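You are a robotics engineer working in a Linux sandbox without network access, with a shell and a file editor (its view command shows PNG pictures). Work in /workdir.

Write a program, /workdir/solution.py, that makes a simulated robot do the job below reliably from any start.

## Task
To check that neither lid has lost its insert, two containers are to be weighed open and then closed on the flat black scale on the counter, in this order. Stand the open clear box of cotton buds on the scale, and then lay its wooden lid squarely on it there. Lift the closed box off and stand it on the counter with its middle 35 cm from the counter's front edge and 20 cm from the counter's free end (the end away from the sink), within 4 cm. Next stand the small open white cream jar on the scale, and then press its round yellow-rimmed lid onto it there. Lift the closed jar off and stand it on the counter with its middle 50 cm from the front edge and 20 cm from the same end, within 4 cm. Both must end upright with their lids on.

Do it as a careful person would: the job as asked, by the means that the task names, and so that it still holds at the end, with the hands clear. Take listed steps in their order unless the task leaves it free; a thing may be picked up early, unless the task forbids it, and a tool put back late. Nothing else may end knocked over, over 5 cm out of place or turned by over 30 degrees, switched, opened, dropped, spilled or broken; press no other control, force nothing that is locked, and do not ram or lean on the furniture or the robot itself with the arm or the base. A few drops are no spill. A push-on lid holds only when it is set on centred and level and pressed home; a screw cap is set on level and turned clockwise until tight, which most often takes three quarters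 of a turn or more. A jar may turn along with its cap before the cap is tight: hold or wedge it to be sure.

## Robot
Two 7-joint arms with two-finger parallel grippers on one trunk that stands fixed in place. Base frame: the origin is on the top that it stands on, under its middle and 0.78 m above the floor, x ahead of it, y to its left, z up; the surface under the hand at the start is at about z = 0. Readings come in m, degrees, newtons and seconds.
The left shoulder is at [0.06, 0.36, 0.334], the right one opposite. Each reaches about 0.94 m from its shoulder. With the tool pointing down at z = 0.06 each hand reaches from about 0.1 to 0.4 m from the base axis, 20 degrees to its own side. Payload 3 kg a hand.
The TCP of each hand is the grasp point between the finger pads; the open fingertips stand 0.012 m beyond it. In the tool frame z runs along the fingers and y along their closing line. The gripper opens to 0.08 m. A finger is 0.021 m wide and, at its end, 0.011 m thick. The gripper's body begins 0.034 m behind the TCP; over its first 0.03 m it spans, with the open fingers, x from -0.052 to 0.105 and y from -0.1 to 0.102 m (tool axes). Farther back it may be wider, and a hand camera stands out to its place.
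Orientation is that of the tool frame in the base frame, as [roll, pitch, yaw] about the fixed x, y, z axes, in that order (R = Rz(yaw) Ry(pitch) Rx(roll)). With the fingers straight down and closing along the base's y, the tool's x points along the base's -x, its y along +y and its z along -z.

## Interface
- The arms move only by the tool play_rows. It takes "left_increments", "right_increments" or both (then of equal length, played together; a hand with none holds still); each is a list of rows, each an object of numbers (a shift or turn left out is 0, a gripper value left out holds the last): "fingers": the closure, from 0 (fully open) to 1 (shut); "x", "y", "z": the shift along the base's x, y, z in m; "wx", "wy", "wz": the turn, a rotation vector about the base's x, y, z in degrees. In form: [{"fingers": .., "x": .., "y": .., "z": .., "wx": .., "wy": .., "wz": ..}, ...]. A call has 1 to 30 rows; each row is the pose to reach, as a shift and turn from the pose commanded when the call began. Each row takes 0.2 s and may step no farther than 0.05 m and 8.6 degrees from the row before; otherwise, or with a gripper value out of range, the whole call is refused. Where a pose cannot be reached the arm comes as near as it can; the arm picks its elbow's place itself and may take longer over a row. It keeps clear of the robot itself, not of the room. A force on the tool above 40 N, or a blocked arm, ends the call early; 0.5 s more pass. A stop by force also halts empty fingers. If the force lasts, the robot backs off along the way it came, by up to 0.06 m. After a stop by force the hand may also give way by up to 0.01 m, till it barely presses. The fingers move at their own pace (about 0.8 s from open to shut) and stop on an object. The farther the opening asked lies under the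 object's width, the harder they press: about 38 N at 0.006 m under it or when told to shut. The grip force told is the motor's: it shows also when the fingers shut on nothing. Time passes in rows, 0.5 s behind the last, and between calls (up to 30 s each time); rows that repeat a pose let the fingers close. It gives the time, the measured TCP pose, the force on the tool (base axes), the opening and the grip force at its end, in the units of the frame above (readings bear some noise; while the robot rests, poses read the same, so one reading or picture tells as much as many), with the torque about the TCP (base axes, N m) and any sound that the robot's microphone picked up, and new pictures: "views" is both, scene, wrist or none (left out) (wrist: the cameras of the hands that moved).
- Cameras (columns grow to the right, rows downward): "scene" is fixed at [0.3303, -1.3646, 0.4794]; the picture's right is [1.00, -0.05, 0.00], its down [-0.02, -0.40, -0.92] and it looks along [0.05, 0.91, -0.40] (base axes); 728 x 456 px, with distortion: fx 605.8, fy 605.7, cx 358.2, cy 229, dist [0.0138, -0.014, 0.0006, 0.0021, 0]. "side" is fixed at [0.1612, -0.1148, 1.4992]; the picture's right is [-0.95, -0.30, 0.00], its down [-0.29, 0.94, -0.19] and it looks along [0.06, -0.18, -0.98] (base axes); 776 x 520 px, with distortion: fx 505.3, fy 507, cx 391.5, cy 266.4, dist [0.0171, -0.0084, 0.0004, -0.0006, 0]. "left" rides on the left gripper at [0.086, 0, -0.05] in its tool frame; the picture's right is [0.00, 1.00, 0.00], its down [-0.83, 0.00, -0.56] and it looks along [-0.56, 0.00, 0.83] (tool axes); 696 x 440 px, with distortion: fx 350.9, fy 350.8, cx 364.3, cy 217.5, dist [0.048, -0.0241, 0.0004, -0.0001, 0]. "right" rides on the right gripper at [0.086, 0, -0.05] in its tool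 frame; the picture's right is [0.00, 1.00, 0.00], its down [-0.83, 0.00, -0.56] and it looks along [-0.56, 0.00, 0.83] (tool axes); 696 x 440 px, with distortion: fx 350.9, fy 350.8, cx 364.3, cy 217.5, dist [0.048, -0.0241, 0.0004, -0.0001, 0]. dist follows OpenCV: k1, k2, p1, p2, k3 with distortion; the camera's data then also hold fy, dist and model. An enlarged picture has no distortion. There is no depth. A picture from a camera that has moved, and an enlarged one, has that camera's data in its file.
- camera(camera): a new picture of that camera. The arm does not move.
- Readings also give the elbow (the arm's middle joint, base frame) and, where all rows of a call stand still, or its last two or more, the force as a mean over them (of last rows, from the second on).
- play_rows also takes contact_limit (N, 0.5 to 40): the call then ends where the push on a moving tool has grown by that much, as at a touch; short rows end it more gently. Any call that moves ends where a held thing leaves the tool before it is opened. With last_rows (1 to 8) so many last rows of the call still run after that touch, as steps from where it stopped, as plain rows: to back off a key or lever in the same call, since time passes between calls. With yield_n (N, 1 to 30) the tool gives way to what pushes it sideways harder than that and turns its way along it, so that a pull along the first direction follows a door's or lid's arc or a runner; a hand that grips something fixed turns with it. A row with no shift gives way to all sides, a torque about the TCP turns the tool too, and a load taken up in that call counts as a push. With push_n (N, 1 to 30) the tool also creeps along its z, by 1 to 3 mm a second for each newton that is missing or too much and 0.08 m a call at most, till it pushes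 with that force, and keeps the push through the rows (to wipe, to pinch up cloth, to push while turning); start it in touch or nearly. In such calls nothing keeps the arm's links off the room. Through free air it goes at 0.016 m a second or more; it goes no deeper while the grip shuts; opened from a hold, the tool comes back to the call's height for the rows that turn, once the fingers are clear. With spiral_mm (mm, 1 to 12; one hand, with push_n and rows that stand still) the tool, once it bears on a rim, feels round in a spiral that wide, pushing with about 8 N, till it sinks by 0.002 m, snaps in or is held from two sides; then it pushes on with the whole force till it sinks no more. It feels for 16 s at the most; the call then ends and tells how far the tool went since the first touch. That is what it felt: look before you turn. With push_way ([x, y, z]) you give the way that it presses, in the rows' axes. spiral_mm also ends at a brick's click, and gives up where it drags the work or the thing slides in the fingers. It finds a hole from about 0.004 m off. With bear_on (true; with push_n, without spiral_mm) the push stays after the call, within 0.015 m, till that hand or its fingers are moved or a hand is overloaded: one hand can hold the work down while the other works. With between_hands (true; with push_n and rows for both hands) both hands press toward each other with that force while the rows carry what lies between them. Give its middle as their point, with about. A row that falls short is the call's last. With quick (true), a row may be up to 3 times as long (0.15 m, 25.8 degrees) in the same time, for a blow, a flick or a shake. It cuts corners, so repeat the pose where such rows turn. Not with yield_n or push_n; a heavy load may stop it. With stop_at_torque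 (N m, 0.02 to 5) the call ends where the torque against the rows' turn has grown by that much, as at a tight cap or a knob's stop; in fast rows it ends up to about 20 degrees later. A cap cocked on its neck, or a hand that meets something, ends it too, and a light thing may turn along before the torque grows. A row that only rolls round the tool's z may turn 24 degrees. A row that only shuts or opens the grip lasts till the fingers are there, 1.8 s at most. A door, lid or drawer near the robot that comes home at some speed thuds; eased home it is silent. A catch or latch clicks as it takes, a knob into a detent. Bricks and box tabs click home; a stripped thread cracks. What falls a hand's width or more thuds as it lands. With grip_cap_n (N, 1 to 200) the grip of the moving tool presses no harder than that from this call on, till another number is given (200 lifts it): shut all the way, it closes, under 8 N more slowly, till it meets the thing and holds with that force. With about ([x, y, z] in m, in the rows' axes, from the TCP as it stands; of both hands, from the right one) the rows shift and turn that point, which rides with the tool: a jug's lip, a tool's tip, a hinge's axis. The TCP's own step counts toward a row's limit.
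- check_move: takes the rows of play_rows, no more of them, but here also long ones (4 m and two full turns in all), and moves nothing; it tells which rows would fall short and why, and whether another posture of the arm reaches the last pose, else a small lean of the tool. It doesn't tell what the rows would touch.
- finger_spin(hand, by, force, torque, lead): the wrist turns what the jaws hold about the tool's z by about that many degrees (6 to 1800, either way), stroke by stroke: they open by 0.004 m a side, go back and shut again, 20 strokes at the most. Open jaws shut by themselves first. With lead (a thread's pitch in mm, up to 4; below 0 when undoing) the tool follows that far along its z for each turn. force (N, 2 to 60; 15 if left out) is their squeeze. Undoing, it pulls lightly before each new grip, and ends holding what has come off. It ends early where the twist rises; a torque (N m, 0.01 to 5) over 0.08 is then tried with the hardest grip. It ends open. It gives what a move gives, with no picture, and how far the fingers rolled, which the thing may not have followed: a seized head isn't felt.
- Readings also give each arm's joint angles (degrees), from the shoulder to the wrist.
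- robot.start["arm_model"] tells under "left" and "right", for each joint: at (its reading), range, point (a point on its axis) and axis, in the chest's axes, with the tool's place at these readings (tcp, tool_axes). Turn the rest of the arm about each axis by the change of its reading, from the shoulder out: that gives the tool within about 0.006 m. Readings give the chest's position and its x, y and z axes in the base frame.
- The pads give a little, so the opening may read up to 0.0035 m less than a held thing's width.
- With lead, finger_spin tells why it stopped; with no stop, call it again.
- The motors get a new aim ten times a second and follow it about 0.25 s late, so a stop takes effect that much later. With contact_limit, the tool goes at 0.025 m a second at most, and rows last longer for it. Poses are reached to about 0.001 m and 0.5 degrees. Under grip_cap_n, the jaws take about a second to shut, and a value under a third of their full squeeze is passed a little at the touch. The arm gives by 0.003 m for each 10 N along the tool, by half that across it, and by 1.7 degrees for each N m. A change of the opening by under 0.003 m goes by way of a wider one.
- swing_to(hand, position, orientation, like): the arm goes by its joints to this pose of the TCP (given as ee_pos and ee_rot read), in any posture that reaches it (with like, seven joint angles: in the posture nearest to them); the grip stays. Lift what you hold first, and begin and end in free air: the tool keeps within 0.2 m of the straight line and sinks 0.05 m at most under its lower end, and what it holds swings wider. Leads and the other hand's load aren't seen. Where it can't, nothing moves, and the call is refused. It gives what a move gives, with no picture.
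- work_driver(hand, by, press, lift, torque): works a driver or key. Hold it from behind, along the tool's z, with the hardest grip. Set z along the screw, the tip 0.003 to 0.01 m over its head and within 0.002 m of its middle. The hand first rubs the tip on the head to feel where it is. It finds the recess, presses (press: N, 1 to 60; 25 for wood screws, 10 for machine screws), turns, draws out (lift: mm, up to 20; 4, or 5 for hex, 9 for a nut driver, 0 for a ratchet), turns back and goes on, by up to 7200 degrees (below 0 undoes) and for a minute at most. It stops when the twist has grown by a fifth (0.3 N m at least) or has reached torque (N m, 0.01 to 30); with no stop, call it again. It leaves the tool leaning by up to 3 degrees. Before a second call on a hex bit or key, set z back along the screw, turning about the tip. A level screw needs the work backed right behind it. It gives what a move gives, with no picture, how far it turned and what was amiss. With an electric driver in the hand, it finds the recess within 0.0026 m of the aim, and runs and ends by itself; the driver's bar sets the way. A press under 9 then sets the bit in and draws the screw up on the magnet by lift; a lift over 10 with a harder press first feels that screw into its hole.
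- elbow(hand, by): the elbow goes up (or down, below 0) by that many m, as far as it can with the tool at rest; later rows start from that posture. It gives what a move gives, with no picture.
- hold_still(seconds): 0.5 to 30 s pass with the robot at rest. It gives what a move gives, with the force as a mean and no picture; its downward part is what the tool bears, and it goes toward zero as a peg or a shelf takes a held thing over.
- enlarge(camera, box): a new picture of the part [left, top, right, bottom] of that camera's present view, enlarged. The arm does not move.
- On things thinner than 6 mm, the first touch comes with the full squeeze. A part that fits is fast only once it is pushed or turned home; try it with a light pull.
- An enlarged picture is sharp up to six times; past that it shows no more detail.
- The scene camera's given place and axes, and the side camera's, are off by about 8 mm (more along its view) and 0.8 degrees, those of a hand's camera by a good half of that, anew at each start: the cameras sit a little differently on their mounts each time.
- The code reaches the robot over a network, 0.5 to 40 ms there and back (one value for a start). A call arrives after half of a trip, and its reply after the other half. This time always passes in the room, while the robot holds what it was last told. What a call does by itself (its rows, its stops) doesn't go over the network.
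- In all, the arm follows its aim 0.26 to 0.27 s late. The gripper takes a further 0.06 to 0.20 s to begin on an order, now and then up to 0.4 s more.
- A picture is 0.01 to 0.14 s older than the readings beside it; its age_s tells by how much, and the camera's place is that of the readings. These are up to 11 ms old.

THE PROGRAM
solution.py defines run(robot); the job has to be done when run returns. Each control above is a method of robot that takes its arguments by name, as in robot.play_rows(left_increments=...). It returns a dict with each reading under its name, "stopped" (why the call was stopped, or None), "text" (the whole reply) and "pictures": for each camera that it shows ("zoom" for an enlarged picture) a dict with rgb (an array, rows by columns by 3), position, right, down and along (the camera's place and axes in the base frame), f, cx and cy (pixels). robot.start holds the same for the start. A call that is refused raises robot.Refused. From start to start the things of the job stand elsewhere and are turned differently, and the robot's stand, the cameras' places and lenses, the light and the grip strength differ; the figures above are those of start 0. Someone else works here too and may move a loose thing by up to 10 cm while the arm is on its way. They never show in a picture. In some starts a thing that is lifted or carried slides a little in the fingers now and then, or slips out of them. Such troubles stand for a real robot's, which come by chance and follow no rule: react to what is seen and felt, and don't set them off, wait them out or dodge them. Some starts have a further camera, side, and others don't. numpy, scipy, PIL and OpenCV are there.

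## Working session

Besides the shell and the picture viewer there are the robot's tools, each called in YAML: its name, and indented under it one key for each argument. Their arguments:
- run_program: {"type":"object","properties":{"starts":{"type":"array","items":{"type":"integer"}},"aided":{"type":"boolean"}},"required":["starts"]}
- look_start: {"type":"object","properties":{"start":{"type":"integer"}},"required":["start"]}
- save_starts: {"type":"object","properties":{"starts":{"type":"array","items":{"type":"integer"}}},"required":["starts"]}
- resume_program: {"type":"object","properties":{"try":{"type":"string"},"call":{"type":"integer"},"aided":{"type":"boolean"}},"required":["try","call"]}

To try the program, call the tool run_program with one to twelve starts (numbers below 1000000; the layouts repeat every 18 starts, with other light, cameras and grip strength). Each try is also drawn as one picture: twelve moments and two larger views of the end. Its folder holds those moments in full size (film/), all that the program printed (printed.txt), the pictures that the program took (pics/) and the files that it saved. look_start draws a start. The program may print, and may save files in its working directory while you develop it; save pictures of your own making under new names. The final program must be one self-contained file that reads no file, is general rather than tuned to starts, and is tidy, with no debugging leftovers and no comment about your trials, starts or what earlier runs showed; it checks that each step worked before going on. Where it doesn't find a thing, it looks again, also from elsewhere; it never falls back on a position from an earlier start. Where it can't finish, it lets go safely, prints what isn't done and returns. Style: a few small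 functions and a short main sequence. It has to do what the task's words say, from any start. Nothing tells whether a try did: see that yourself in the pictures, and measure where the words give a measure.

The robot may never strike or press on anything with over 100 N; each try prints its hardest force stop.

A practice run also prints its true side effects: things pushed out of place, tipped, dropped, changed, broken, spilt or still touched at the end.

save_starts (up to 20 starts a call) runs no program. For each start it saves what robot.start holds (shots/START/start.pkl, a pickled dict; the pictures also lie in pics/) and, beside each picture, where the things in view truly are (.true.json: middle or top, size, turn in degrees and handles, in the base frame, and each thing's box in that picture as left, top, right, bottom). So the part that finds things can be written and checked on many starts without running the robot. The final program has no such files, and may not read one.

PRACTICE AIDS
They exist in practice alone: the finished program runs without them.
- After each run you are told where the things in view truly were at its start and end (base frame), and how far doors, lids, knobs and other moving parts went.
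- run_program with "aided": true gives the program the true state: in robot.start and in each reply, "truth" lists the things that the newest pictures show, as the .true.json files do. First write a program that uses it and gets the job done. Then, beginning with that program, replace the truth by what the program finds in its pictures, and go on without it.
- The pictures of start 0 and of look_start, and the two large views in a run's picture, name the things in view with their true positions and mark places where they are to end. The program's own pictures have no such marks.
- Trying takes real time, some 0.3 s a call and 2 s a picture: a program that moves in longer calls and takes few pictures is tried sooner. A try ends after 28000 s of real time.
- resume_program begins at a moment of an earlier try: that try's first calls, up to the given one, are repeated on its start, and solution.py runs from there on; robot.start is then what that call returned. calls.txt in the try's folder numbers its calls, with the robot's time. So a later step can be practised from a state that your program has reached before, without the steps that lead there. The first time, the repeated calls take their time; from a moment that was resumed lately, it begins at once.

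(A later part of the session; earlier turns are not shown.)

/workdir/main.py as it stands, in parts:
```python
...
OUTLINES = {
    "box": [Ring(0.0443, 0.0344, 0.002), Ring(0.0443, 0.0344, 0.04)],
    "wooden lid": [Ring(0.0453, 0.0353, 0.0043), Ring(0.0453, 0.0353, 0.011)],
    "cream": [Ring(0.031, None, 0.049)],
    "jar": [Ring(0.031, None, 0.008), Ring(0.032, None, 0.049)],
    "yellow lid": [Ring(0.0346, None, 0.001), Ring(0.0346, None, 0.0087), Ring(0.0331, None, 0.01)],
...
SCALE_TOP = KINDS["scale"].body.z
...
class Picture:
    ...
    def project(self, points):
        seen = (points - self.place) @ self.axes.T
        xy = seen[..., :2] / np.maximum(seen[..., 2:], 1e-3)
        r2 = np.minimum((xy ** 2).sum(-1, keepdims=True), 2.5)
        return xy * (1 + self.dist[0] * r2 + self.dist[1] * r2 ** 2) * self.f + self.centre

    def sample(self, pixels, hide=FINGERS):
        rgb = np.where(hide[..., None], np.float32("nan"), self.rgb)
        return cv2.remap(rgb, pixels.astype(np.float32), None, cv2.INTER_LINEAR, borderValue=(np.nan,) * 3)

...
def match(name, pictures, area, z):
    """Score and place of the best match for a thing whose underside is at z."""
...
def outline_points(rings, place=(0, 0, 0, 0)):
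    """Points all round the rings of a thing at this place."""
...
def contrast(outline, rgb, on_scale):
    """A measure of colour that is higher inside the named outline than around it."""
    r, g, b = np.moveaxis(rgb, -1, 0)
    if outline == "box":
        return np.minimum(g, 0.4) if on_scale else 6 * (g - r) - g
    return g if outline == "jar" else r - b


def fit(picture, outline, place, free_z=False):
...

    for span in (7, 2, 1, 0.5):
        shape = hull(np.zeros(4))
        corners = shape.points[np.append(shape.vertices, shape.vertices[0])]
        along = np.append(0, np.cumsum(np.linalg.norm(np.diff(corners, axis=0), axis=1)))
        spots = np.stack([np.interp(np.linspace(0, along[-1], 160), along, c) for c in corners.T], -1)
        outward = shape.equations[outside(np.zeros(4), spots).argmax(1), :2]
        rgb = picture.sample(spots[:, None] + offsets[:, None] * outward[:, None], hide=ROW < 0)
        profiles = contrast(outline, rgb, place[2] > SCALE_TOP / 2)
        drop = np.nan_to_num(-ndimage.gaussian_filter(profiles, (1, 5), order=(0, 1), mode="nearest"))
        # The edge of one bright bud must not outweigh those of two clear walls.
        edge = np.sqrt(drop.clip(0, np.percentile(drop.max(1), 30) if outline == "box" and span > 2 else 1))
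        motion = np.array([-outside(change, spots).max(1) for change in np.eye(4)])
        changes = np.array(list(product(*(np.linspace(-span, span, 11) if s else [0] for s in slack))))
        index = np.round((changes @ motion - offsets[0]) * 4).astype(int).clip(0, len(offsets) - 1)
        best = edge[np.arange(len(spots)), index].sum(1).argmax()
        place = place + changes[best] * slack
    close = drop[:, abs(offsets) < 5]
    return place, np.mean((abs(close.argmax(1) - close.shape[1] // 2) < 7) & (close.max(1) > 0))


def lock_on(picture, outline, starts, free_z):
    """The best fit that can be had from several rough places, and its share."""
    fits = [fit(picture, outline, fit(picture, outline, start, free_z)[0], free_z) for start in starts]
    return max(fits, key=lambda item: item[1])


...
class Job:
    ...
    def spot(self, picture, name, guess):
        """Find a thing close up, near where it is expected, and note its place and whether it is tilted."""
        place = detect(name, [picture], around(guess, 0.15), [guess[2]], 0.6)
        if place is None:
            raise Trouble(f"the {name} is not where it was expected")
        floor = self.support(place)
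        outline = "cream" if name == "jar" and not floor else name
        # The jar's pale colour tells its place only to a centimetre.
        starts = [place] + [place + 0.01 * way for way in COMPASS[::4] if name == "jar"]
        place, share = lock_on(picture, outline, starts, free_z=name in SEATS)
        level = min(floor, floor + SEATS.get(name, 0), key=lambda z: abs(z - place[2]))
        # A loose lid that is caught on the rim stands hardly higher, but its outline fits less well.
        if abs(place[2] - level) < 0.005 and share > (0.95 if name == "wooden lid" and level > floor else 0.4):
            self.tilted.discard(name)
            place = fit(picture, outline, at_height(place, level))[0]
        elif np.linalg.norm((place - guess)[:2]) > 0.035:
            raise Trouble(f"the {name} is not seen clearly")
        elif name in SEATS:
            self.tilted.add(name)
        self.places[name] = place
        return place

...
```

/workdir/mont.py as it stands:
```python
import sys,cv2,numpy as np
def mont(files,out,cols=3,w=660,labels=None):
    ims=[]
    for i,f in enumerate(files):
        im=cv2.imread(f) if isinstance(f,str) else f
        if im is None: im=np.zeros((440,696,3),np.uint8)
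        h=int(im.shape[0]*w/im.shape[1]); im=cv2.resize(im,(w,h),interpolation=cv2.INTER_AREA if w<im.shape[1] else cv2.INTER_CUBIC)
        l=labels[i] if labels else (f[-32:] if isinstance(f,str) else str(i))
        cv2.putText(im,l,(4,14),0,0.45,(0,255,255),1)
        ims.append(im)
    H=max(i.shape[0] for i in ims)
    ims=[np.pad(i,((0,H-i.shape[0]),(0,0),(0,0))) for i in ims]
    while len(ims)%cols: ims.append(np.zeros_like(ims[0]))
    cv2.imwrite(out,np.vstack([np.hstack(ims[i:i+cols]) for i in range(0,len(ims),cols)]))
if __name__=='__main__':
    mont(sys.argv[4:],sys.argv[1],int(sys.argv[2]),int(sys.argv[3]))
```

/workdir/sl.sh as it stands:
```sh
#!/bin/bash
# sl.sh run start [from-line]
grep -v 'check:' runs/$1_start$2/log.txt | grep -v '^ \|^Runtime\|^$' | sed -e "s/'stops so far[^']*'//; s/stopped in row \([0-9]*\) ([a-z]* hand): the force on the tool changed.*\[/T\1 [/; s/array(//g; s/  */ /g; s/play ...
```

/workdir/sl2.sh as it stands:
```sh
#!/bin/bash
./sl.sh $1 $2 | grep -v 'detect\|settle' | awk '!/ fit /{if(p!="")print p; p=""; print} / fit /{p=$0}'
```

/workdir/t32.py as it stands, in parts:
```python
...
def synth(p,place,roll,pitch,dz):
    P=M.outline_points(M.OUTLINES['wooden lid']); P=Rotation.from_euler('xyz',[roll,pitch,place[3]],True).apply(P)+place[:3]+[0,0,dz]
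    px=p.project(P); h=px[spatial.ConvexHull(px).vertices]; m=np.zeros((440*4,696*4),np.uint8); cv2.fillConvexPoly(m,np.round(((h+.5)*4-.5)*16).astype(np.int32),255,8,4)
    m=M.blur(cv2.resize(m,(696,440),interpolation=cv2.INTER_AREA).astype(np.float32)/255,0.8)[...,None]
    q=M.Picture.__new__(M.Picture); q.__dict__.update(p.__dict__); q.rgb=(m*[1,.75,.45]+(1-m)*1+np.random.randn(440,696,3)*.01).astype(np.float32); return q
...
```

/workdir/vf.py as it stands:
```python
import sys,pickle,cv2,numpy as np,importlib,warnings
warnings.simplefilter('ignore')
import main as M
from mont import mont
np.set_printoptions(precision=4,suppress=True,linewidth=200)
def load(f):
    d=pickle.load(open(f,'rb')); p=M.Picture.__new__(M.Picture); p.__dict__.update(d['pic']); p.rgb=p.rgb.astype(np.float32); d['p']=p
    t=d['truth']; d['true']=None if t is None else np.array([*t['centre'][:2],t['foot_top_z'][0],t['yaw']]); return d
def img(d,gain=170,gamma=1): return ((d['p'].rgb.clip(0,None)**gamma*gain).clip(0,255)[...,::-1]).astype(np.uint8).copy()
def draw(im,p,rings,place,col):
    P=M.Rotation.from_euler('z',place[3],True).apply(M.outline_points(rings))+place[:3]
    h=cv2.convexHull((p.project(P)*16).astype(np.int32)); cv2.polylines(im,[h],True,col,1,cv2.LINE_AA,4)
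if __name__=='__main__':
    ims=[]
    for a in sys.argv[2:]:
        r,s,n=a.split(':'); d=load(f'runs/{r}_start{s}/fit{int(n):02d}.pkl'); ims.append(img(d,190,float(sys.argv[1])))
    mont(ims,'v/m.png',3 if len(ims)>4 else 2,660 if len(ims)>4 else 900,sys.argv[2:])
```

```bash
cd /workdir && W=175 ./sl2.sh 039 160 | head -40; cat force.py; cat shim.py; ls runs/039_start160 runs/039_start160/pics | head -40
```

```text
[28|50s] survey [-0.063 -0.446] wall 0.695 {'sca': [0.277, 0.012, 0.0, 0.0], 'woo': [0.645, 0.038, 0.0, -66.0], 'box': [0.491, 0.223, 0.0, 66.0], 'yel': [0.511, -0.058, 0.0, 0
[28|50s] stand_on_scale box
[28|50s] move box
[30|50s] plan 2 right 0 [ 0.4905 0.223 0.022 66. 15. ] via [0. 0.] lift 0.042 [0. 0.] end [ 0.277 0.012 0.046 165. 15. ]
[31|77s] fit 3 box [ 0.4893 0.2207 0. 70.2 ] share 0.72 
[35|85s] pr right [0.49, 0.2209, 0.0219] F [-0.1, -0.1, 0.5] gap 0.08 
[40|89s] grip right 1 0.0692 44.1 [ 0.4891 0.2215 0.0221 70.3771 14.9002]
[42|96s] pr right [0.2774, 0.0126, 0.0519] F [-0.6, 0.4, 0.2] gap 0.0692 T8 
[43|97s] pr right [0.2776, 0.0123, 0.0518] F [-0.7, 0.2, 1.8] gap 0.0692 T2 
[45|100s] fit 6 box [ 0.2786 0.0112 0.024 -15.5 ] share 0.60 
[49|114s] put_lid_on box
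[49|114s] plan 4 None
[49|114s] drag wooden lid
[51|120s] fit 9 wooden lid [ 0.6431 0.0344 0. -64.2 ] share 1.00 
[52|122s] grip left 1 0.0001 34.6 [ 0.6252 0.0397 0.0975 0.1254 14.7 ]
[54|128s] pr left [0.6388, 0.0353, 0.0253] F [-0.2, 0.7, 0.3] gap 0.0001 T17 
[55|129s] pr left [0.6389, 0.0354, 0.0253] F [0.4, -0.4, 0.4] gap 0.0001 T3 
[56|133s] pr left [0.5428, 0.0606, 0.0251] F [1.3, 0.0, 3.6] gap 0.0001 
[59|137s] fit 12 wooden lid [ 0.5493 0.0596 0. -64. ] share 1.00 
[62|144s] put_lid_on box
[64|144s] plan 8 left 0 [ 0.5493 0.0596 0.016 -64. 0. ] via [0. 0.] lift 0.042 [0. 0.] end [ 0.2786 0.0112 0.0857 -15.5 0. ]
[66|154s] fit 18 wooden lid [ 0.5496 0.0585 0. -64.1 ] share 1.00 
[70|162s] pr left [0.5497, 0.0587, 0.0152] F [0.3, -0.5, 0.1] gap 0.08 
[75|167s] grip left 1 0.0708 44.0 [ 0.5503 0.0592 0.0171 -64.1 -0. ]
[76|171s] fit 20 wooden lid [ 0.2765 0.0101 0.0828 -15.3 ] share 0.37 
[79|174s] pr left [0.2776, 0.0129, 0.0813] F [-0.1, -1.3, 0.2] gap 0.0708 
[81|179s] pr left [0.2852, 0.0102, 0.0771] F [-0.9, -0.3, 2.8] gap 0.0708 
[82|180s] pr left [0.2847, 0.0101, 0.0773] F [-0.1, 0.0, 0.8] gap 0.0708 T2 
[84|182s] fit 23 wooden lid [ 0.2839 0.0093 0.0597 -14.4 ] share 1.00 
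[87|189s] move wooden lid
[89|189s] plan 12 right 0.0405 [ 0.3231 -0.0008 0.0425 -14.4 -50. ] via [0. 0.] lift 0.020 [0. 0.] end [ 0.2975 -0.2851 0.0185 -75. -50. ]
[90|195s] fit 25 wooden lid [ 0.2847 0.0103 0.06 -15.2 ] share 0.92 
[90|195s] TILTED wooden lid
[93|202s] move wooden lid
[95|202s] plan 15 right 0 [ 0.2847 0.0103 0.076 -15.2 0. ] via [0. 0.] lift 0.020 [0. 0.] end [ 0.437 -0.246 0.016 15. 0. ]
[96|207s] fit 28 wooden lid [ 0.2841 0.0104 0.0597 -15. ] share 1.00 
[99|213s] move wooden lid
[101|213s] plan 18 right 0 [ 0.2841 0.0104 0.0757 -15. 0. ] via [0. 0.] lift 0.020 [0. 0.] end [ 0.437 -0.246 0.016 15. 0. ]
[102|218s] fit 31 wooden lid [ 0.2844 0.0104 0.0597 -15. ] share 1.00 
[105|225s] pr right [0.2849, 0.0105, 0.0754] F [0.3, -0.2, -0.1] gap 0.08 
_sp = Job.spot
def _s(s, picture, name, guess):
    p = _sp(s, picture, name, guess)
    if name == 'wooden lid':
        if not _S.get('forced') and s.done(PAIRS[0]): _S['forced'] = 1; _log('FORCED')
        if _S.get('forced') == 1:
            if p[2] > 0.02: s.tilted.add(name)
            else: _S['forced'] = 2
    return p
Job.spot = _s


# ================= development shim
import pickle as _pk, time as _time, traceback as _tb
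np.set_printoptions(precision=4, suppress=True, linewidth=200)
_N = {'cotton bud box': 'box', 'cotton bud box lid': 'wooden lid', 'body butter jar': 'jar', 'bathroom scale': 'scale'}
_S = dict(truth={}, n=0, calls=0, checks=0, t=0, log=None, k=0)
def _log(*a):
    print(f"[{_S['calls']}|{_S['t']:.0f}s]", *a, file=_S['log'], flush=True)
class _Robot:
    def __init__(s, r): s._r = r; s.start = r.start; s.Refused = r.Refused
    def __getattr__(s, n):
        f = getattr(s._r, n)
        def call(**k):
            r = f(**k); _S['calls'] += 1; _S['t'] = r.get('t', _S['t'])
            if n == 'check_move':
                _S['checks'] += 1
                if 'short' in r['text']: print('      check:', r['text'][:230].replace('\n', ' '), file=_S['log'])
            else:
                extra = [l for l in r['text'].split('\n') if l and not l.startswith(('left_', 'right_', 't:', 'chest', 'left joints', 'right joints', 'stops so far')) and 'png' not in l]
                if r.get('stopped') or extra or 'contact_limit' in k or 'push_n' in k:
                    h = 'left' if 'left_increments' in k or k.get('hand') == 'left' else 'right'
                    _log('  ', n, h, r[h + '_ee_pos'], 'F', r[h + '_contact_force'], 'gap', r[h + '_finger_gap'], (r.get('stopped') or '')[:70], [e[:120] for e in extra if not (r.get('stopped') and r['stopped'][:20] in e)])
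            if r.get('truth') is not None and r.get('pictures'):
                _S['fresh'] = set()
                for t in r['truth']:
                    m = 'yellow lid' if t['name'] == 'lid' and t['size'][0] > 0.05 else _N.get(t['name'])
                    if m: _S['truth'][m] = t; _S['fresh'].add(m)
            return r
        return call
_fit = fit
def fit(picture, outline, place, free_z=False):
    out = _fit(picture, outline, place, free_z)
    name = {'buds': 'box', 'cream': 'jar'}.get(outline, outline); t = _S['truth'].get(name) if name in _S.get('fresh', ()) else None
    e = ''
    if t:
        true = np.array([*t['centre'][:2], t['foot_top_z'][0], t['yaw']]); d = out[0] - true
        e = f"err {(d[:3]*1e3).round(1)} yaw {(d[3]+90)%180-90:.1f} tilt {t['tilt']}"
    _S['n'] += 1
    p = Picture.__new__(Picture); p.__dict__.update(picture.__dict__); p.rgb = p.rgb.astype(np.float16)
    _pk.dump(dict(pic=p.__dict__, outline=outline, guess=place, out=out, truth=t, free=free_z), open(f"fit{_S['n']:02d}.pkl", 'wb'))
    _log('  fit', _S['n'], outline, out[0], f'share {out[1]:.2f}', e)
    return out
_detect = detect
def detect(name, pictures, area, heights, demand=1.0):
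    score, place = max((match(name, pictures, area, z) for z in heights), key=lambda item: item[0])
    if len(pictures) == 1 or score < KINDS[name].least + 0.15: _log('  detect', name, len(pictures), f'{score:.2f}', place)
    return place if score > demand * KINDS[name].least else None
def _wrap(cls, name, after=None):
    f = getattr(cls, name)
    def g(self, *a, **k):
        if after is None: _log(name, getattr(a[0], 'container', a[0]) if a else '')
        r = f(self, *a, **k)
        if after: after(self, a, r)
        return r
    setattr(cls, name, g)
for _n in ('stand_on_scale', 'put_lid_on', 'move', 'drag'): _wrap(Job, _n)
_wrap(Job, 'plan', lambda s, a, p: _log('  plan', _S['checks'], p and f'{p.arm.name} {p.grip.ahead} {p.grasp} via {(p.way[-2] - p.way[-1])[:2]} lift {p.carry[0][2] - p.grasp[2]:.3f} {(p.carry[1] - p.carry[0])[:2]} end {p.carry[-1]}'))
def _sv(s, a, r):
    _log('survey', np.round(s.corner, 3), 'wall', round(s.cells[(s.heights == 1).all(1).argmax(), 0, 0], 3), {k[:3]: v if v is None else v.round(3).tolist() for k, v in s.places.items()}, [None if x.shift is None else (x.shift * 1e3).round(1).tolist() for x in s.arms])
    _S['k'] += 1; np.save(f"heights{_S['k']}.npy", s.heights.astype(np.float16)); _pk.dump(dict(places=s.places, corner=s.corner, y0=s.cells[0, 0, 1]), open(f"survey{_S['k']}.pkl", 'wb'))
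_wrap(Job, 'survey', _sv)
_wrap(Job, 'spot', lambda s, a, r: a[1] in s.tilted and _log('  TILTED', a[1]))
_wrap(Job, 'nudge_off', lambda s, a, r: r and _log('nudged', a))
_wrap(Arm, 'settle', lambda s, a, r: _log('  settle', ((s.pose - a[0])[:3] * 1e3).round(1), s.pose))
_wrap(Arm, 'grip', lambda s, a, r: _log('  grip', s.name, a[0], s.gap, s.reply[s.name + '_finger_force'], s.pose))
_init = Trouble.__init__
def _tr(s, m):
    _log('TROUBLE', m); _init(s, m); _S['tr'] = _S.get('tr', 0) + 1
    if _S['tr'] > _MAXT: raise RuntimeError('too many troubles')
_MAXT = 5
Trouble.__init__ = _tr
_run = run
def run(robot):
    _S['log'] = open('log.txt', 'w')
    try: _run(_Robot(robot))
    except Exception: _log('CRASH', _tb.format_exc()); print('CRASH', _tb.format_exc()[-100:])
    _log('end')
runs/039_start160:
calls.txt
film
film.png
fit01.pkl
fit02.pkl
fit03.pkl
fit04.pkl
fit05.pkl
fit06.pkl
fit07.pkl
fit08.pkl
fit09.pkl
fit10.pkl
fit100.pkl
fit101.pkl
fit102.pkl
fit103.pkl
fit104.pkl
fit105.pkl
fit106.pkl
fit107.pkl
fit108.pkl
fit109.pkl
fit11.pkl
fit110.pkl
fit111.pkl
fit112.pkl
fit113.pkl
fit114.pkl
fit115.pkl
fit116.pkl
fit117.pkl
fit118.pkl
fit119.pkl
fit12.pkl
fit120.pkl
fit121.pkl
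fit122.pkl
fit123.pkl
```

```bash
cd /workdir && cat vd.py; cat t32.py; python3 vd.py 1 039:160:25 039:160:28 039:160:66 039:160:94
```

```text
from vf import *
ims=[]
for a in sys.argv[2:]:
    r,s,n=a.split(':'); d=load(f'runs/{r}_start{s}/fit{int(n):02d}.pkl'); im=img(d,190,float(sys.argv[1]))
    draw(im,d['p'],M.OUTLINES[d['outline']],d['out'][0],(0,0,255))
    if d['true'] is not None: draw(im,d['p'],M.OUTLINES[d['outline']],d['true'],(0,255,0))
    ims.append(im[20:400,140:590])
mont(ims,'v/m.png',3 if len(ims)>4 else 2,660 if len(ims)>4 else 800,sys.argv[2:])
from vf import *
import glob,re
from scipy import spatial,ndimage
from scipy.spatial.transform import Rotation
def offs(p,place):
    rings=M.OUTLINES['wooden lid']; offsets=np.arange(-30,30.1,0.25)
    shape=spatial.ConvexHull(p.project(M.outline_points(rings,place)))
    corners=shape.points[np.append(shape.vertices,shape.vertices[0])]
    along=np.append(0,np.cumsum(np.linalg.norm(np.diff(corners,axis=0),axis=1)))
    spots=np.stack([np.interp(np.linspace(0,along[-1],160),along,c) for c in corners.T],-1)
    outward=shape.equations[(spots@shape.equations[:,:2].T+shape.equations[:,2]).argmax(1),:2]
    rgb=p.sample(spots[:,None]+offsets[:,None]*outward[:,None],hide=M.ROW<0)
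    drop=np.nan_to_num(-ndimage.gaussian_filter(M.contrast('wooden lid',rgb,0),(1,5),order=(0,1),mode='nearest'))
    close=drop[:,abs(offsets)<5]; return (close.argmax(1)-close.shape[1]//2)/4
def stats(p,place):
    pl,sh=M.lock_on(p,'wooden lid',[place],True); o=abs(offs(p,pl)); return pl,sh,o.mean(),np.mean(o<1.0),np.mean(o<1.3)
def synth(p,place,roll,pitch,dz):
    P=M.outline_points(M.OUTLINES['wooden lid']); P=Rotation.from_euler('xyz',[roll,pitch,place[3]],True).apply(P)+place[:3]+[0,0,dz]
    px=p.project(P); h=px[spatial.ConvexHull(px).vertices]; m=np.zeros((440*4,696*4),np.uint8); cv2.fillConvexPoly(m,np.round(((h+.5)*4-.5)*16).astype(np.int32),255,8,4)
    m=M.blur(cv2.resize(m,(696,440),interpolation=cv2.INTER_AREA).astype(np.float32)/255,0.8)[...,None]
    q=M.Picture.__new__(M.Picture); q.__dict__.update(p.__dict__); q.rgb=(m*[1,.75,.45]+(1-m)*1+np.random.randn(440,696,3)*.01).astype(np.float32); return q
if __name__=='__main__':
    rows=[]
    for f in sorted(glob.glob('runs/0*/log.txt')):
        if int(f[5:8])<17 or 'start100' in f: continue
        L=[l for l in open(f) if 'check:' not in l]
        for i,l in enumerate(L):
            m=re.match(r'\[(\d+)\|.*fit (\d+) wooden lid \[(.*?)\] share (\S+)',l)
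            if not m or ' fit ' in L[i-1] or 'detect' not in L[i-1]: continue
            z=float(m[3].split()[2]); lev=min((0,0.024,0.0357,0.0597,0.085),key=lambda a:abs(a-z))
            g=f.replace('log.txt',f'fit{int(m[2]):02d}.pkl')
            if lev in (0.0357,0.0597) and glob.glob(g):
                d=load(g); pl,*s=stats(d['p'],d['out'][0]); rows.append((f[5:-8],m[2],lev,'lean' if d['p'].axes[2,2]<-0.9 else 'down',round((pl[2]-lev)*1e3,1),*np.round(s,2)))
    for k in ((0.0597,'down'),(0.0597,'lean'),(0.0357,'lean'),(0.0357,'down')):
        r=sorted([x for x in rows if x[2:4]==k],key=lambda x:-x[6]); print(k,len(r),'median',np.median([x[5:] for x in r],0))
        for x in r[:9]: print('   ',*x[:2],*x[4:])
    for n in (56,50):
        d=load(f'runs/035_start161/fit{n}.pkl'); pl=d['out'][0].copy(); pl[2]=0.0357 if n==56 else 0.0597
        for ro,pi,dz in ((0,0,0),(3.5,0,.002),(-3.5,0,.002),(0,2.7,.002),(0,-2.7,.002),(0,0,.0043),(0,1.5,.001),(0,-1.5,.001)):
            o,*s=stats(synth(d['p'],pl,ro,pi,dz),pl); print(n,ro,pi,round((o[2]-pl[2])*1e3,1),np.round(s,2))
```

View /workdir/v/m.png

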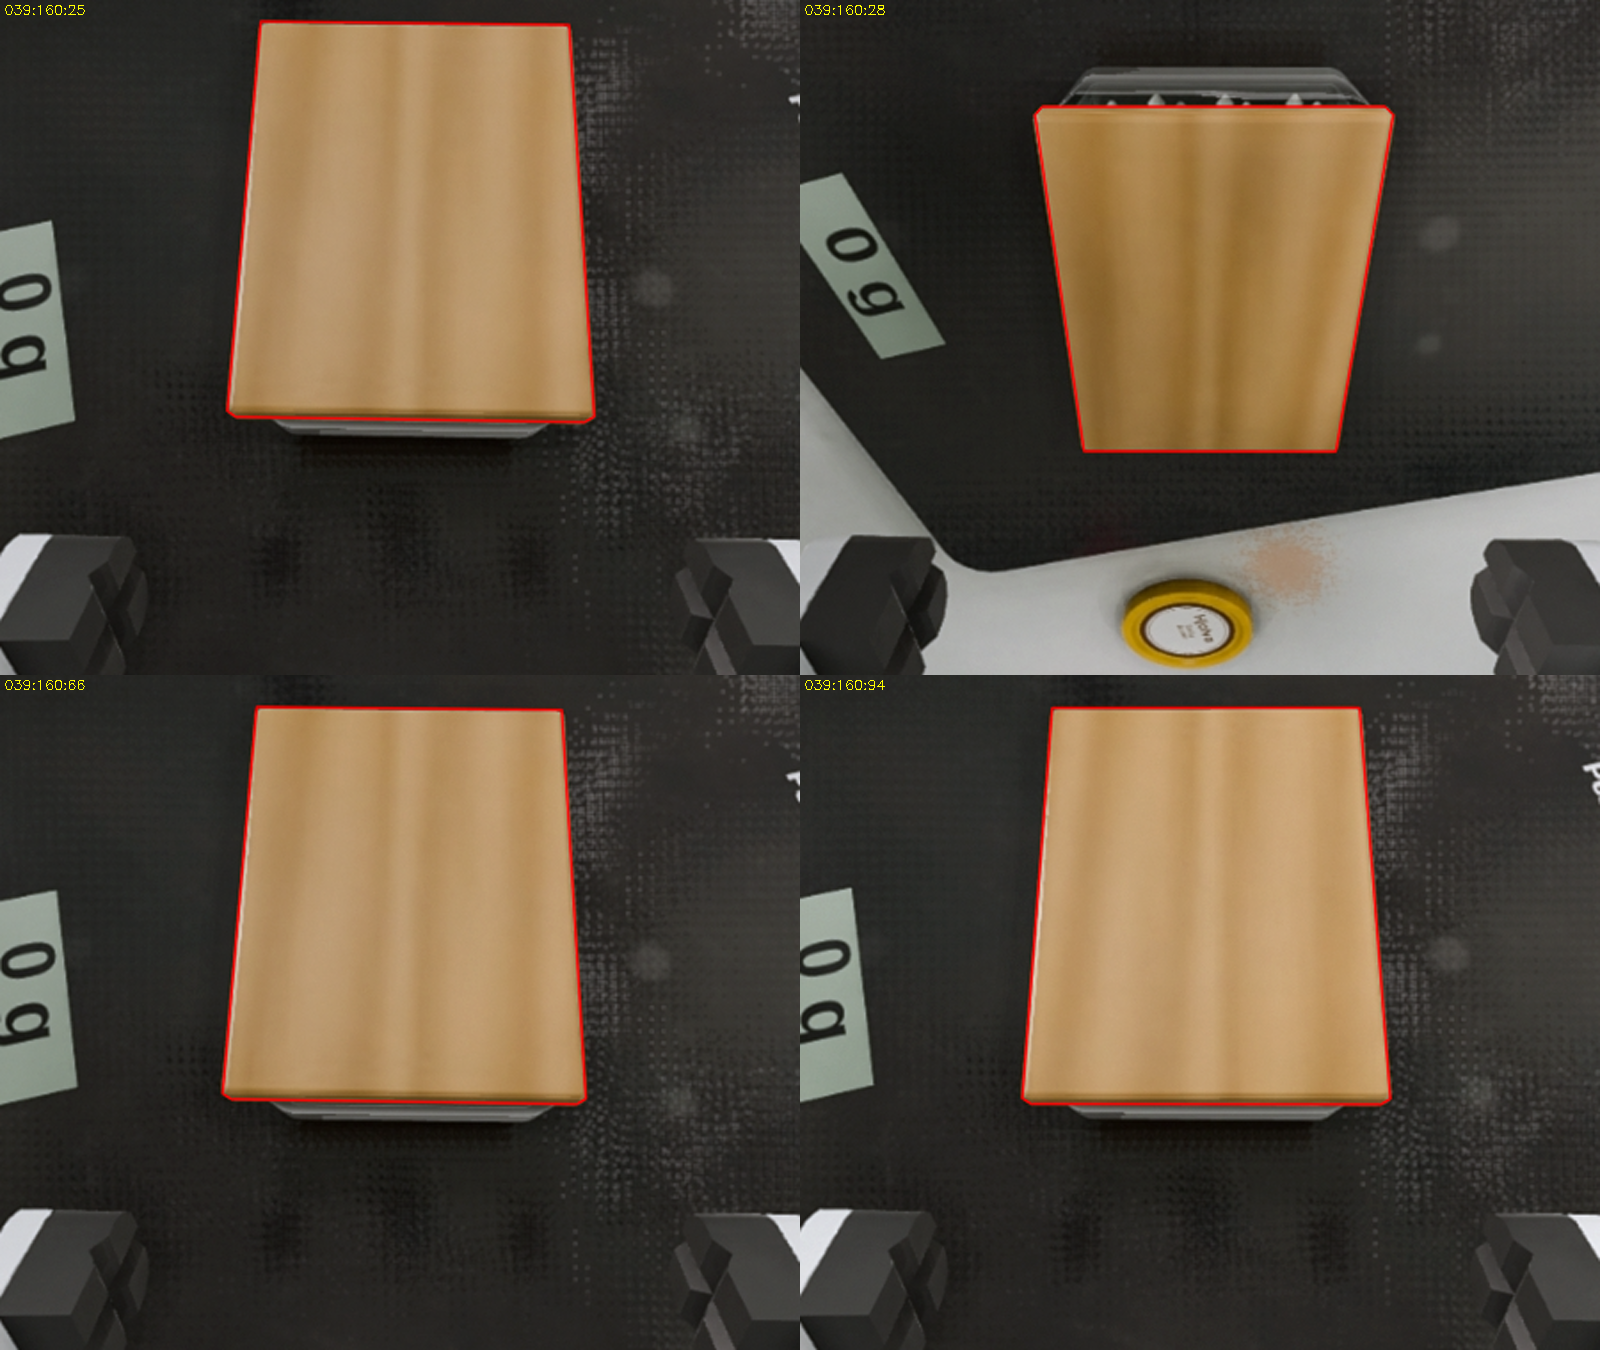

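```bash
cd /workdir && cat vf.py && cat > t34.py <<'EOF'
from t32 import *
import pickle
def prof(p,place):
    rings=M.OUTLINES['wooden lid']; offsets=np.arange(-30,30.1,0.25)
    shape=spatial.ConvexHull(p.project(M.outline_points(rings,place)))
    corners=shape.points[np.append(shape.vertices,shape.vertices[0])]
    along=np.append(0,np.cumsum(np.linalg.norm(np.diff(corners,axis=0),axis=1)))
    spots=np.stack([np.interp(np.linspace(0,along[-1],160),along,c) for c in corners.T],-1)
    outward=shape.equations[(spots@shape.equations[:,:2].T+shape.equations[:,2]).argmax(1),:2]
    rgb=p.sample(spots[:,None]+offsets[:,None]*outward[:,None],hide=M.ROW<0)
    return offsets,rgb,spots,outward
def measures(p,place):
    pl,sh=M.lock_on(p,'wooden lid',[place],True)
    offsets,rgb,spots,outward=prof(p,pl)
    def peak(v,ab=False):
        d=np.nan_to_num(-ndimage.gaussian_filter(v,(1,5),order=(0,1),mode='nearest'))
        if ab: d=abs(d)
        c=d[:,abs(offsets)<5]; return (c.argmax(1)-c.shape[1]//2)/4
    o=peak(rgb[...,0]-rgb[...,2]); o2=peak(rgb[...,0],True); o3=peak(rgb.mean(-1),True)
    # 6-dof linear fit
    def hull(ch):
        P=M.outline_points(M.OUTLINES['wooden lid']); P=Rotation.from_euler('xyz',[ch[4],ch[5],pl[3]+ch[3]],True).apply(P)+pl[:3]+ch[:3]*0.001
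        e=spatial.ConvexHull(p.project(P)).equations; return -(spots@e[:,:2].T+e[:,2]).max(1)
    J=np.array([(hull(c)-hull(-c))/2 for c in np.eye(6)]).T
    w=np.ones(160)
    for _ in range(8):
        x=np.linalg.lstsq(J*w[:,None],o*w,rcond=None)[0]; w=1/np.sqrt(np.maximum(abs(o-J@x),0.3))
    return pl,[sh,np.mean((abs(o)<1.7)|(abs(o2)<1.7)),np.mean((abs(o)<1.7)|(abs(o3)<1.7)),abs(o).mean(),np.hypot(x[4],x[5]),x[2]]
if __name__=='__main__':
    rows=[]
    for f in sorted(glob.glob('runs/0*/log.txt')):
        if int(f[5:8])<17 or 'start100' in f: continue
        L=[l for l in open(f) if 'check:' not in l]
        for i,l in enumerate(L):
            m=re.match(r'\[(\d+)\|.*fit (\d+) wooden lid \[(.*?)\] share (\S+)',l)
            if not m or ' fit ' in L[i-1] or 'detect' not in L[i-1]: continue
            z=float(m[3].split()[2]); lev=min((0,0.024,0.0357,0.0597,0.085),key=lambda a:abs(a-z))
            g=f.replace('log.txt',f'fit{int(m[2]):02d}.pkl')
            if lev in (0.0357,0.0597) and glob.glob(g):
                d=load(g); pl,s=measures(d['p'],d['out'][0]); rows.append((f[5:-8],m[2],lev,'lean' if d['p'].axes[2,2]<-0.9 else 'down',round((pl[2]-lev)*1e3,1),*np.round(s,2)))
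    pickle.dump(rows,open('t34.pkl','wb'))
    print('dz share eitherR eitherL meanoff tilt dz6')
    for k in ((0.0597,'down'),(0.0597,'lean'),(0.0357,'lean'),(0.0357,'down')):
        r=sorted([x for x in rows if x[2:4]==k],key=lambda x:-x[9])
        if not r: continue
        print(k,len(r),'median',np.median([x[4:] for x in r],0))
        for x in r[:10]: print('   ',*x[:2],*x[4:])
        print('   low share:'); 
        for x in r[10:]:
            if x[5]<0.98: print('   ',*x[:2],*x[4:])
    for n in (56,50):
        d=load(f'runs/035_start161/fit{n}.pkl'); pl=d['out'][0].copy(); pl[2]=0.0357 if n==56 else 0.0597
        for ro,pi,dz in ((0,0,0),(3.5,0,.002),(-3.5,0,.002),(0,2.7,.002),(0,-2.7,.002),(0,0,.0043),(0,1.5,.001),(0,-1.5,.001)):
            o,s=measures(synth(d['p'],pl,ro,pi,dz),pl); print(n,ro,pi,round((o[2]-pl[2])*1e3,1),np.round(s,2))
EOF
time python3 t34.py
```

```text
import sys,pickle,cv2,numpy as np,importlib,warnings
warnings.simplefilter('ignore')
import main as M
from mont import mont
np.set_printoptions(precision=4,suppress=True,linewidth=200)
def load(f):
    d=pickle.load(open(f,'rb')); p=M.Picture.__new__(M.Picture); p.__dict__.update(d['pic']); p.rgb=p.rgb.astype(np.float32); d['p']=p
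    t=d['truth']; d['true']=None if t is None else np.array([*t['centre'][:2],t['foot_top_z'][0],t['yaw']]); return d
def img(d,gain=170,gamma=1): return ((d['p'].rgb.clip(0,None)**gamma*gain).clip(0,255)[...,::-1]).astype(np.uint8).copy()
def draw(im,p,rings,place,col):
    P=M.Rotation.from_euler('z',place[3],True).apply(M.outline_points(rings))+place[:3]
    h=cv2.convexHull((p.project(P)*16).astype(np.int32)); cv2.polylines(im,[h],True,col,1,cv2.LINE_AA,4)
if __name__=='__main__':
    ims=[]
    for a in sys.argv[2:]:
        r,s,n=a.split(':'); d=load(f'runs/{r}_start{s}/fit{int(n):02d}.pkl'); ims.append(img(d,190,float(sys.argv[1])))
    mont(ims,'v/m.png',3 if len(ims)>4 else 2,660 if len(ims)>4 else 900,sys.argv[2:])
dz share eitherR eitherL meanoff tilt dz6
(0.0597, 'down') 89 median [0.5  1.   1.   1.   0.38 0.83 0.33]
    018_start122 17 1.9 0.64 0.62 0.62 1.54 4.16 1.13
    018_start122 15 2.1 0.65 0.64 0.65 1.54 4.12 0.99
    038_start154 28 1.3 0.61 0.59 0.59 1.54 3.39 1.45
    035_start161 37 1.7 0.66 0.66 0.66 1.31 3.12 1.52
    038_start154 23 3.1 0.92 1.0 1.0 0.77 1.94 -0.83
    018_start111 15 0.5 0.99 1.0 1.0 0.58 1.47 0.57
    035_start161 32 3.5 0.99 1.0 1.0 0.7 1.46 -0.47
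    017_start97 21 -0.3 1.0 1.0 1.0 0.67 1.42 0.65
    018_start110 20 0.5 1.0 1.0 1.0 0.57 1.4 0.49
    018_start122 30 0.5 1.0 1.0 1.0 0.55 1.27 0.57
   low share:
    017_start91 15 0.3 0.96 1.0 1.0 0.4 0.54 0.31
(0.0597, 'lean') 71 median [0.3  1.   1.   1.   0.35 0.64 0.22]
    035_start161 35 1.3 0.38 0.49 0.55 1.75 4.02 1.03
    038_start154 26 0.9 0.66 0.7 0.7 1.53 3.32 1.58
    039_start166 27 0.8 1.0 1.0 1.0 0.5 1.41 0.23
    039_start166 47 0.3 1.0 1.0 1.0 0.53 1.26 0.47
    039_start166 18 0.1 1.0 1.0 1.0 0.55 1.25 0.36
    017_start107 18 0.3 1.0 1.0 1.0 0.54 1.24 0.33
    035_start179 21 -0.1 0.99 1.0 1.0 0.57 1.23 0.29
    035_start151 30 0.4 1.0 1.0 1.0 0.55 1.18 0.41
    035_start163 18 1.1 1.0 1.0 1.0 0.42 1.17 0.04
    017_start99 24 0.5 1.0 1.0 1.0 0.51 1.1 0.19
   low share:
    039_start160 115 0.2 0.92 1.0 1.0 0.52 0.64 0.24
    017_start91 18 0.6 0.95 1.0 1.0 0.38 0.61 0.18
    039_start160 24 0.1 0.91 1.0 1.0 0.49 0.55 0.36
    039_start160 65 0.1 0.92 1.0 1.0 0.49 0.54 0.2
    039_start160 93 0.0 0.92 1.0 1.0 0.52 0.51 0.2
    039_start160 137 0.1 0.91 1.0 1.0 0.49 0.5 0.22
    039_start160 46 -0.0 0.91 1.0 1.0 0.52 0.45 0.36
    039_start160 159 0.0 0.91 1.0 1.0 0.48 0.44 0.22
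(0.0357, 'lean') 62 median [-0.2    1.     1.     1.     0.28   0.58   0.225]
    035_start161 56 1.7 0.89 0.91 0.89 0.7 4.09 0.23
    017_start107 21 -0.5 1.0 1.0 1.0 0.46 1.14 0.47
    032_start147 30 -1.3 1.0 1.0 1.0 0.42 1.13 0.45
    035_start179 24 -0.9 1.0 1.0 1.0 0.48 1.11 0.27
    039_start166 21 -0.3 1.0 1.0 1.0 0.4 1.07 0.25
    039_start166 24 -0.3 1.0 1.0 1.0 0.39 1.05 0.25
    039_start166 50 -0.7 1.0 1.0 1.0 0.37 1.03 0.39
    035_start163 21 0.1 1.0 1.0 1.0 0.29 1.02 0.11
    039_start171 26 -0.6 1.0 1.0 1.0 0.47 0.99 0.33
    039_start171 29 -0.7 1.0 1.0 1.0 0.41 0.96 0.29
   low share:
(0.0357, 'down') 3 median [0.5  1.   1.   1.   0.34 0.88 0.29]
    038_start159 36 -0.2 1.0 1.0 1.0 0.47 1.0 0.38
    038_start180 30 1.1 1.0 1.0 1.0 0.31 0.88 0.12
    038_start201 27 0.5 1.0 1.0 1.0 0.34 0.8 0.29
   low share:
56 0 0 0.2 [1.   1.   1.   0.05 0.09 0.03]
56 3.5 0 2.2 [ 0.9   0.94  0.91  0.49  3.44 -0.25]
56 -3.5 0 2.2 [ 0.91  0.93  0.91  0.52  3.49 -0.23]
56 0 2.7 3.7 [ 0.88  0.92  0.9   0.82  2.44 -1.46]
56 0 -2.7 0.8 [0.86 0.94 0.91 0.98 2.91 1.43]
56 0 0 4.4 [1.   1.   1.   0.02 0.04 0.02]
56 0 1.5 1.8 [ 1.    1.    1.    0.5   1.43 -0.54]
56 0 -1.5 0.2 [1.   1.   1.   0.54 1.57 1.04]
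50 0 0 0.3 [ 1.    1.    1.    0.05  0.06 -0.11]
50 3.5 0 2.1 [ 0.92  0.94  0.93  0.6   3.39 -0.16]
50 -3.5 0 1.9 [0.92 0.96 0.92 0.64 3.54 0.01]
50 0 2.7 3.2 [ 0.7   0.76  0.71  1.06  2.53 -1.  ]
50 0 -2.7 1.0 [0.68 0.75 0.68 1.13 2.77 1.13]
50 0 0 4.5 [ 1.    1.    1.    0.07  0.04 -0.03]
50 0 1.5 1.6 [ 1.    1.    1.    0.62  1.48 -0.41]
50 0 -1.5 0.8 [0.99 1.   1.   0.61 1.54 0.38]
real	2m3.924s
user	3m51.260s
sys	0m10.932s
```

```bash
cd /workdir && python3 -c "
import pickle,numpy as np
r=pickle.load(open('t34.pkl','rb'))
r.sort(key=lambda x:x[4])
for x in r[:6]+r[-16:]: print(*x)
"
python3 - <<'EOF'
import re
s=open('/workdir/main.py').read()
old='''        profiles = contrast(outline, rgb, place[2] > SCALE_TOP / 2)
        drop = np.nan_to_num(-ndimage.gaussian_filter(profiles, (1, 5), order=(0, 1), mode="nearest"))
'''
new='''        drop = falls(contrast(outline, rgb, place[2] > SCALE_TOP / 2))
'''
assert old in s; s=s.replace(old,new)
old='''    close = drop[:, abs(offsets) < 5]
    return place, np.mean((abs(close.argmax(1) - close.shape[1] // 2) < 7) & (close.max(1) > 0))
'''
new='''    # A glint takes the colour out of the wood's edge, so there a step in brightness counts too.
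    close = np.array([drop, abs(falls(rgb.mean(-1))) * (outline == "wooden lid")])[..., abs(offsets) < 5]
    on_edge = (abs(close.argmax(2) - close.shape[2] // 2) < 7) & (close.max(2) > 0)
    return place, on_edge.any(0).mean()
'''
assert old in s; s=s.replace(old,new)
old='''def fit(picture, outline, place, free_z=False):
'''
new='''def falls(profiles):
    return np.nan_to_num(-ndimage.gaussian_filter(profiles, (1, 5), order=(0, 1), mode="nearest"))


def fit(picture, outline, place, free_z=False):
'''
assert old in s; s=s.replace(old,new)
open('/workdir/main.py','w').write(s)
EOF
```

```text
039_start219 56 0.0357 lean -1.5 1.0 1.0 1.0 0.2 0.41 0.32
032_start147 30 0.0357 lean -1.3 1.0 1.0 1.0 0.42 1.13 0.45
018_start116 26 0.0357 lean -0.9 1.0 1.0 1.0 0.46 0.92 0.32
035_start150 21 0.0357 lean -0.9 1.0 1.0 1.0 0.32 0.74 0.38
035_start158 27 0.0357 lean -0.9 1.0 1.0 1.0 0.36 0.77 0.22
035_start179 24 0.0357 lean -0.9 1.0 1.0 1.0 0.48 1.11 0.27
018_start114 18 0.0597 lean 1.2 1.0 1.0 1.0 0.15 0.16 0.07
035_start165 21 0.0357 lean 1.2 1.0 1.0 1.0 0.09 0.06 0.04
017_start102 15 0.0597 down 1.3 1.0 1.0 1.0 0.42 0.93 0.29
018_start111 18 0.0597 lean 1.3 1.0 1.0 1.0 0.23 0.55 0.17
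035_start161 35 0.0597 lean 1.3 0.38 0.49 0.55 1.75 4.02 1.03
038_start154 28 0.0597 down 1.3 0.61 0.59 0.59 1.54 3.39 1.45
038_start180 50 0.0597 down 1.3 1.0 1.0 1.0 0.3 0.75 0.18
032_start137 18 0.0597 lean 1.5 1.0 1.0 1.0 0.27 0.33 -0.03
018_start117 23 0.0597 lean 1.6 1.0 1.0 1.0 0.23 0.22 -0.11
038_start180 21 0.0597 down 1.6 1.0 1.0 1.0 0.28 0.97 0.05
035_start161 37 0.0597 down 1.7 0.66 0.66 0.66 1.31 3.12 1.52
035_start161 56 0.0357 lean 1.7 0.89 0.91 0.89 0.7 4.09 0.23
018_start122 17 0.0597 down 1.9 0.64 0.62 0.62 1.54 4.16 1.13
018_start122 15 0.0597 down 2.1 0.65 0.64 0.65 1.54 4.12 0.99
038_start154 23 0.0597 down 3.1 0.92 1.0 1.0 0.77 1.94 -0.83
035_start161 32 0.0597 down 3.5 0.99 1.0 1.0 0.7 1.46 -0.47
```

```bash
cd /workdir && python3 - <<'EOF'
s=open('/workdir/main.py').read()
old='''        # A loose lid that is caught on the rim stands hardly higher, but its outline fits less well.
        if abs(place[2] - level) < 0.005 and share > (0.95 if name == "wooden lid" and level > floor else 0.4):
'''
new='''        # A loose lid that is caught on the rim stands only a little higher, or fits only a little less well.
        slack, least = (0.0025, 0.95) if name == "wooden lid" and level > floor else (0.005, 0.4)
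        if abs(place[2] - level) < slack and share > least:
'''
assert old in s; s=s.replace(old,new)
open('/workdir/main.py','w').write(s)
EOF
cat > t35.py <<'EOF'
from vf import *
for a in '039:160:24 039:160:65 039:160:137 017:91:18 035:161:56 035:161:35 035:161:32 038:154:23 018:122:15 039:219:56'.split():
    r,s,n=a.split(':'); d=load(f'runs/{r}_start{s}/fit{int(n):02d}.pkl')
    print(a,M.lock_on(d['p'],'wooden lid',[d['guess']],True))
EOF
python3 t35.py; cp main.py main_v9.py; cat main.py shim.py | sed 's/^_MAXT = 5/_MAXT = 10/' > solution.py
```

```text
039:160:24 (array([  0.2847,   0.0103,   0.06  , -15.2   ]), np.float64(1.0))
039:160:65 (array([  0.2872,   0.0089,   0.0598, -14.6   ]), np.float64(1.0))
039:160:137 (array([  0.2902,   0.0094,   0.0597, -14.    ]), np.float64(1.0))
017:91:18 (array([0.2777, 0.0083, 0.0602, 0.4   ]), np.float64(1.0))
035:161:56 (array([  0.2792,  -0.3357,   0.0373, -59.9   ]), np.float64(0.9))
035:161:35 (array([  0.2748,  -0.0913,   0.0609, -31.    ]), np.float64(0.55))
035:161:32 (array([  0.2734,  -0.0892,   0.0633, -30.8   ]), np.float64(0.9875))
038:154:23 (array([  0.2757,  -0.0952,   0.0629, -31.6   ]), np.float64(1.0))
018:122:15 (array([ 0.2748, -0.0931,  0.0617,  0.    ]), np.float64(0.65))
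039:219:56 (array([ 0.2863, -0.9491,  0.0343, 30.    ]), np.float64(1.0))
```

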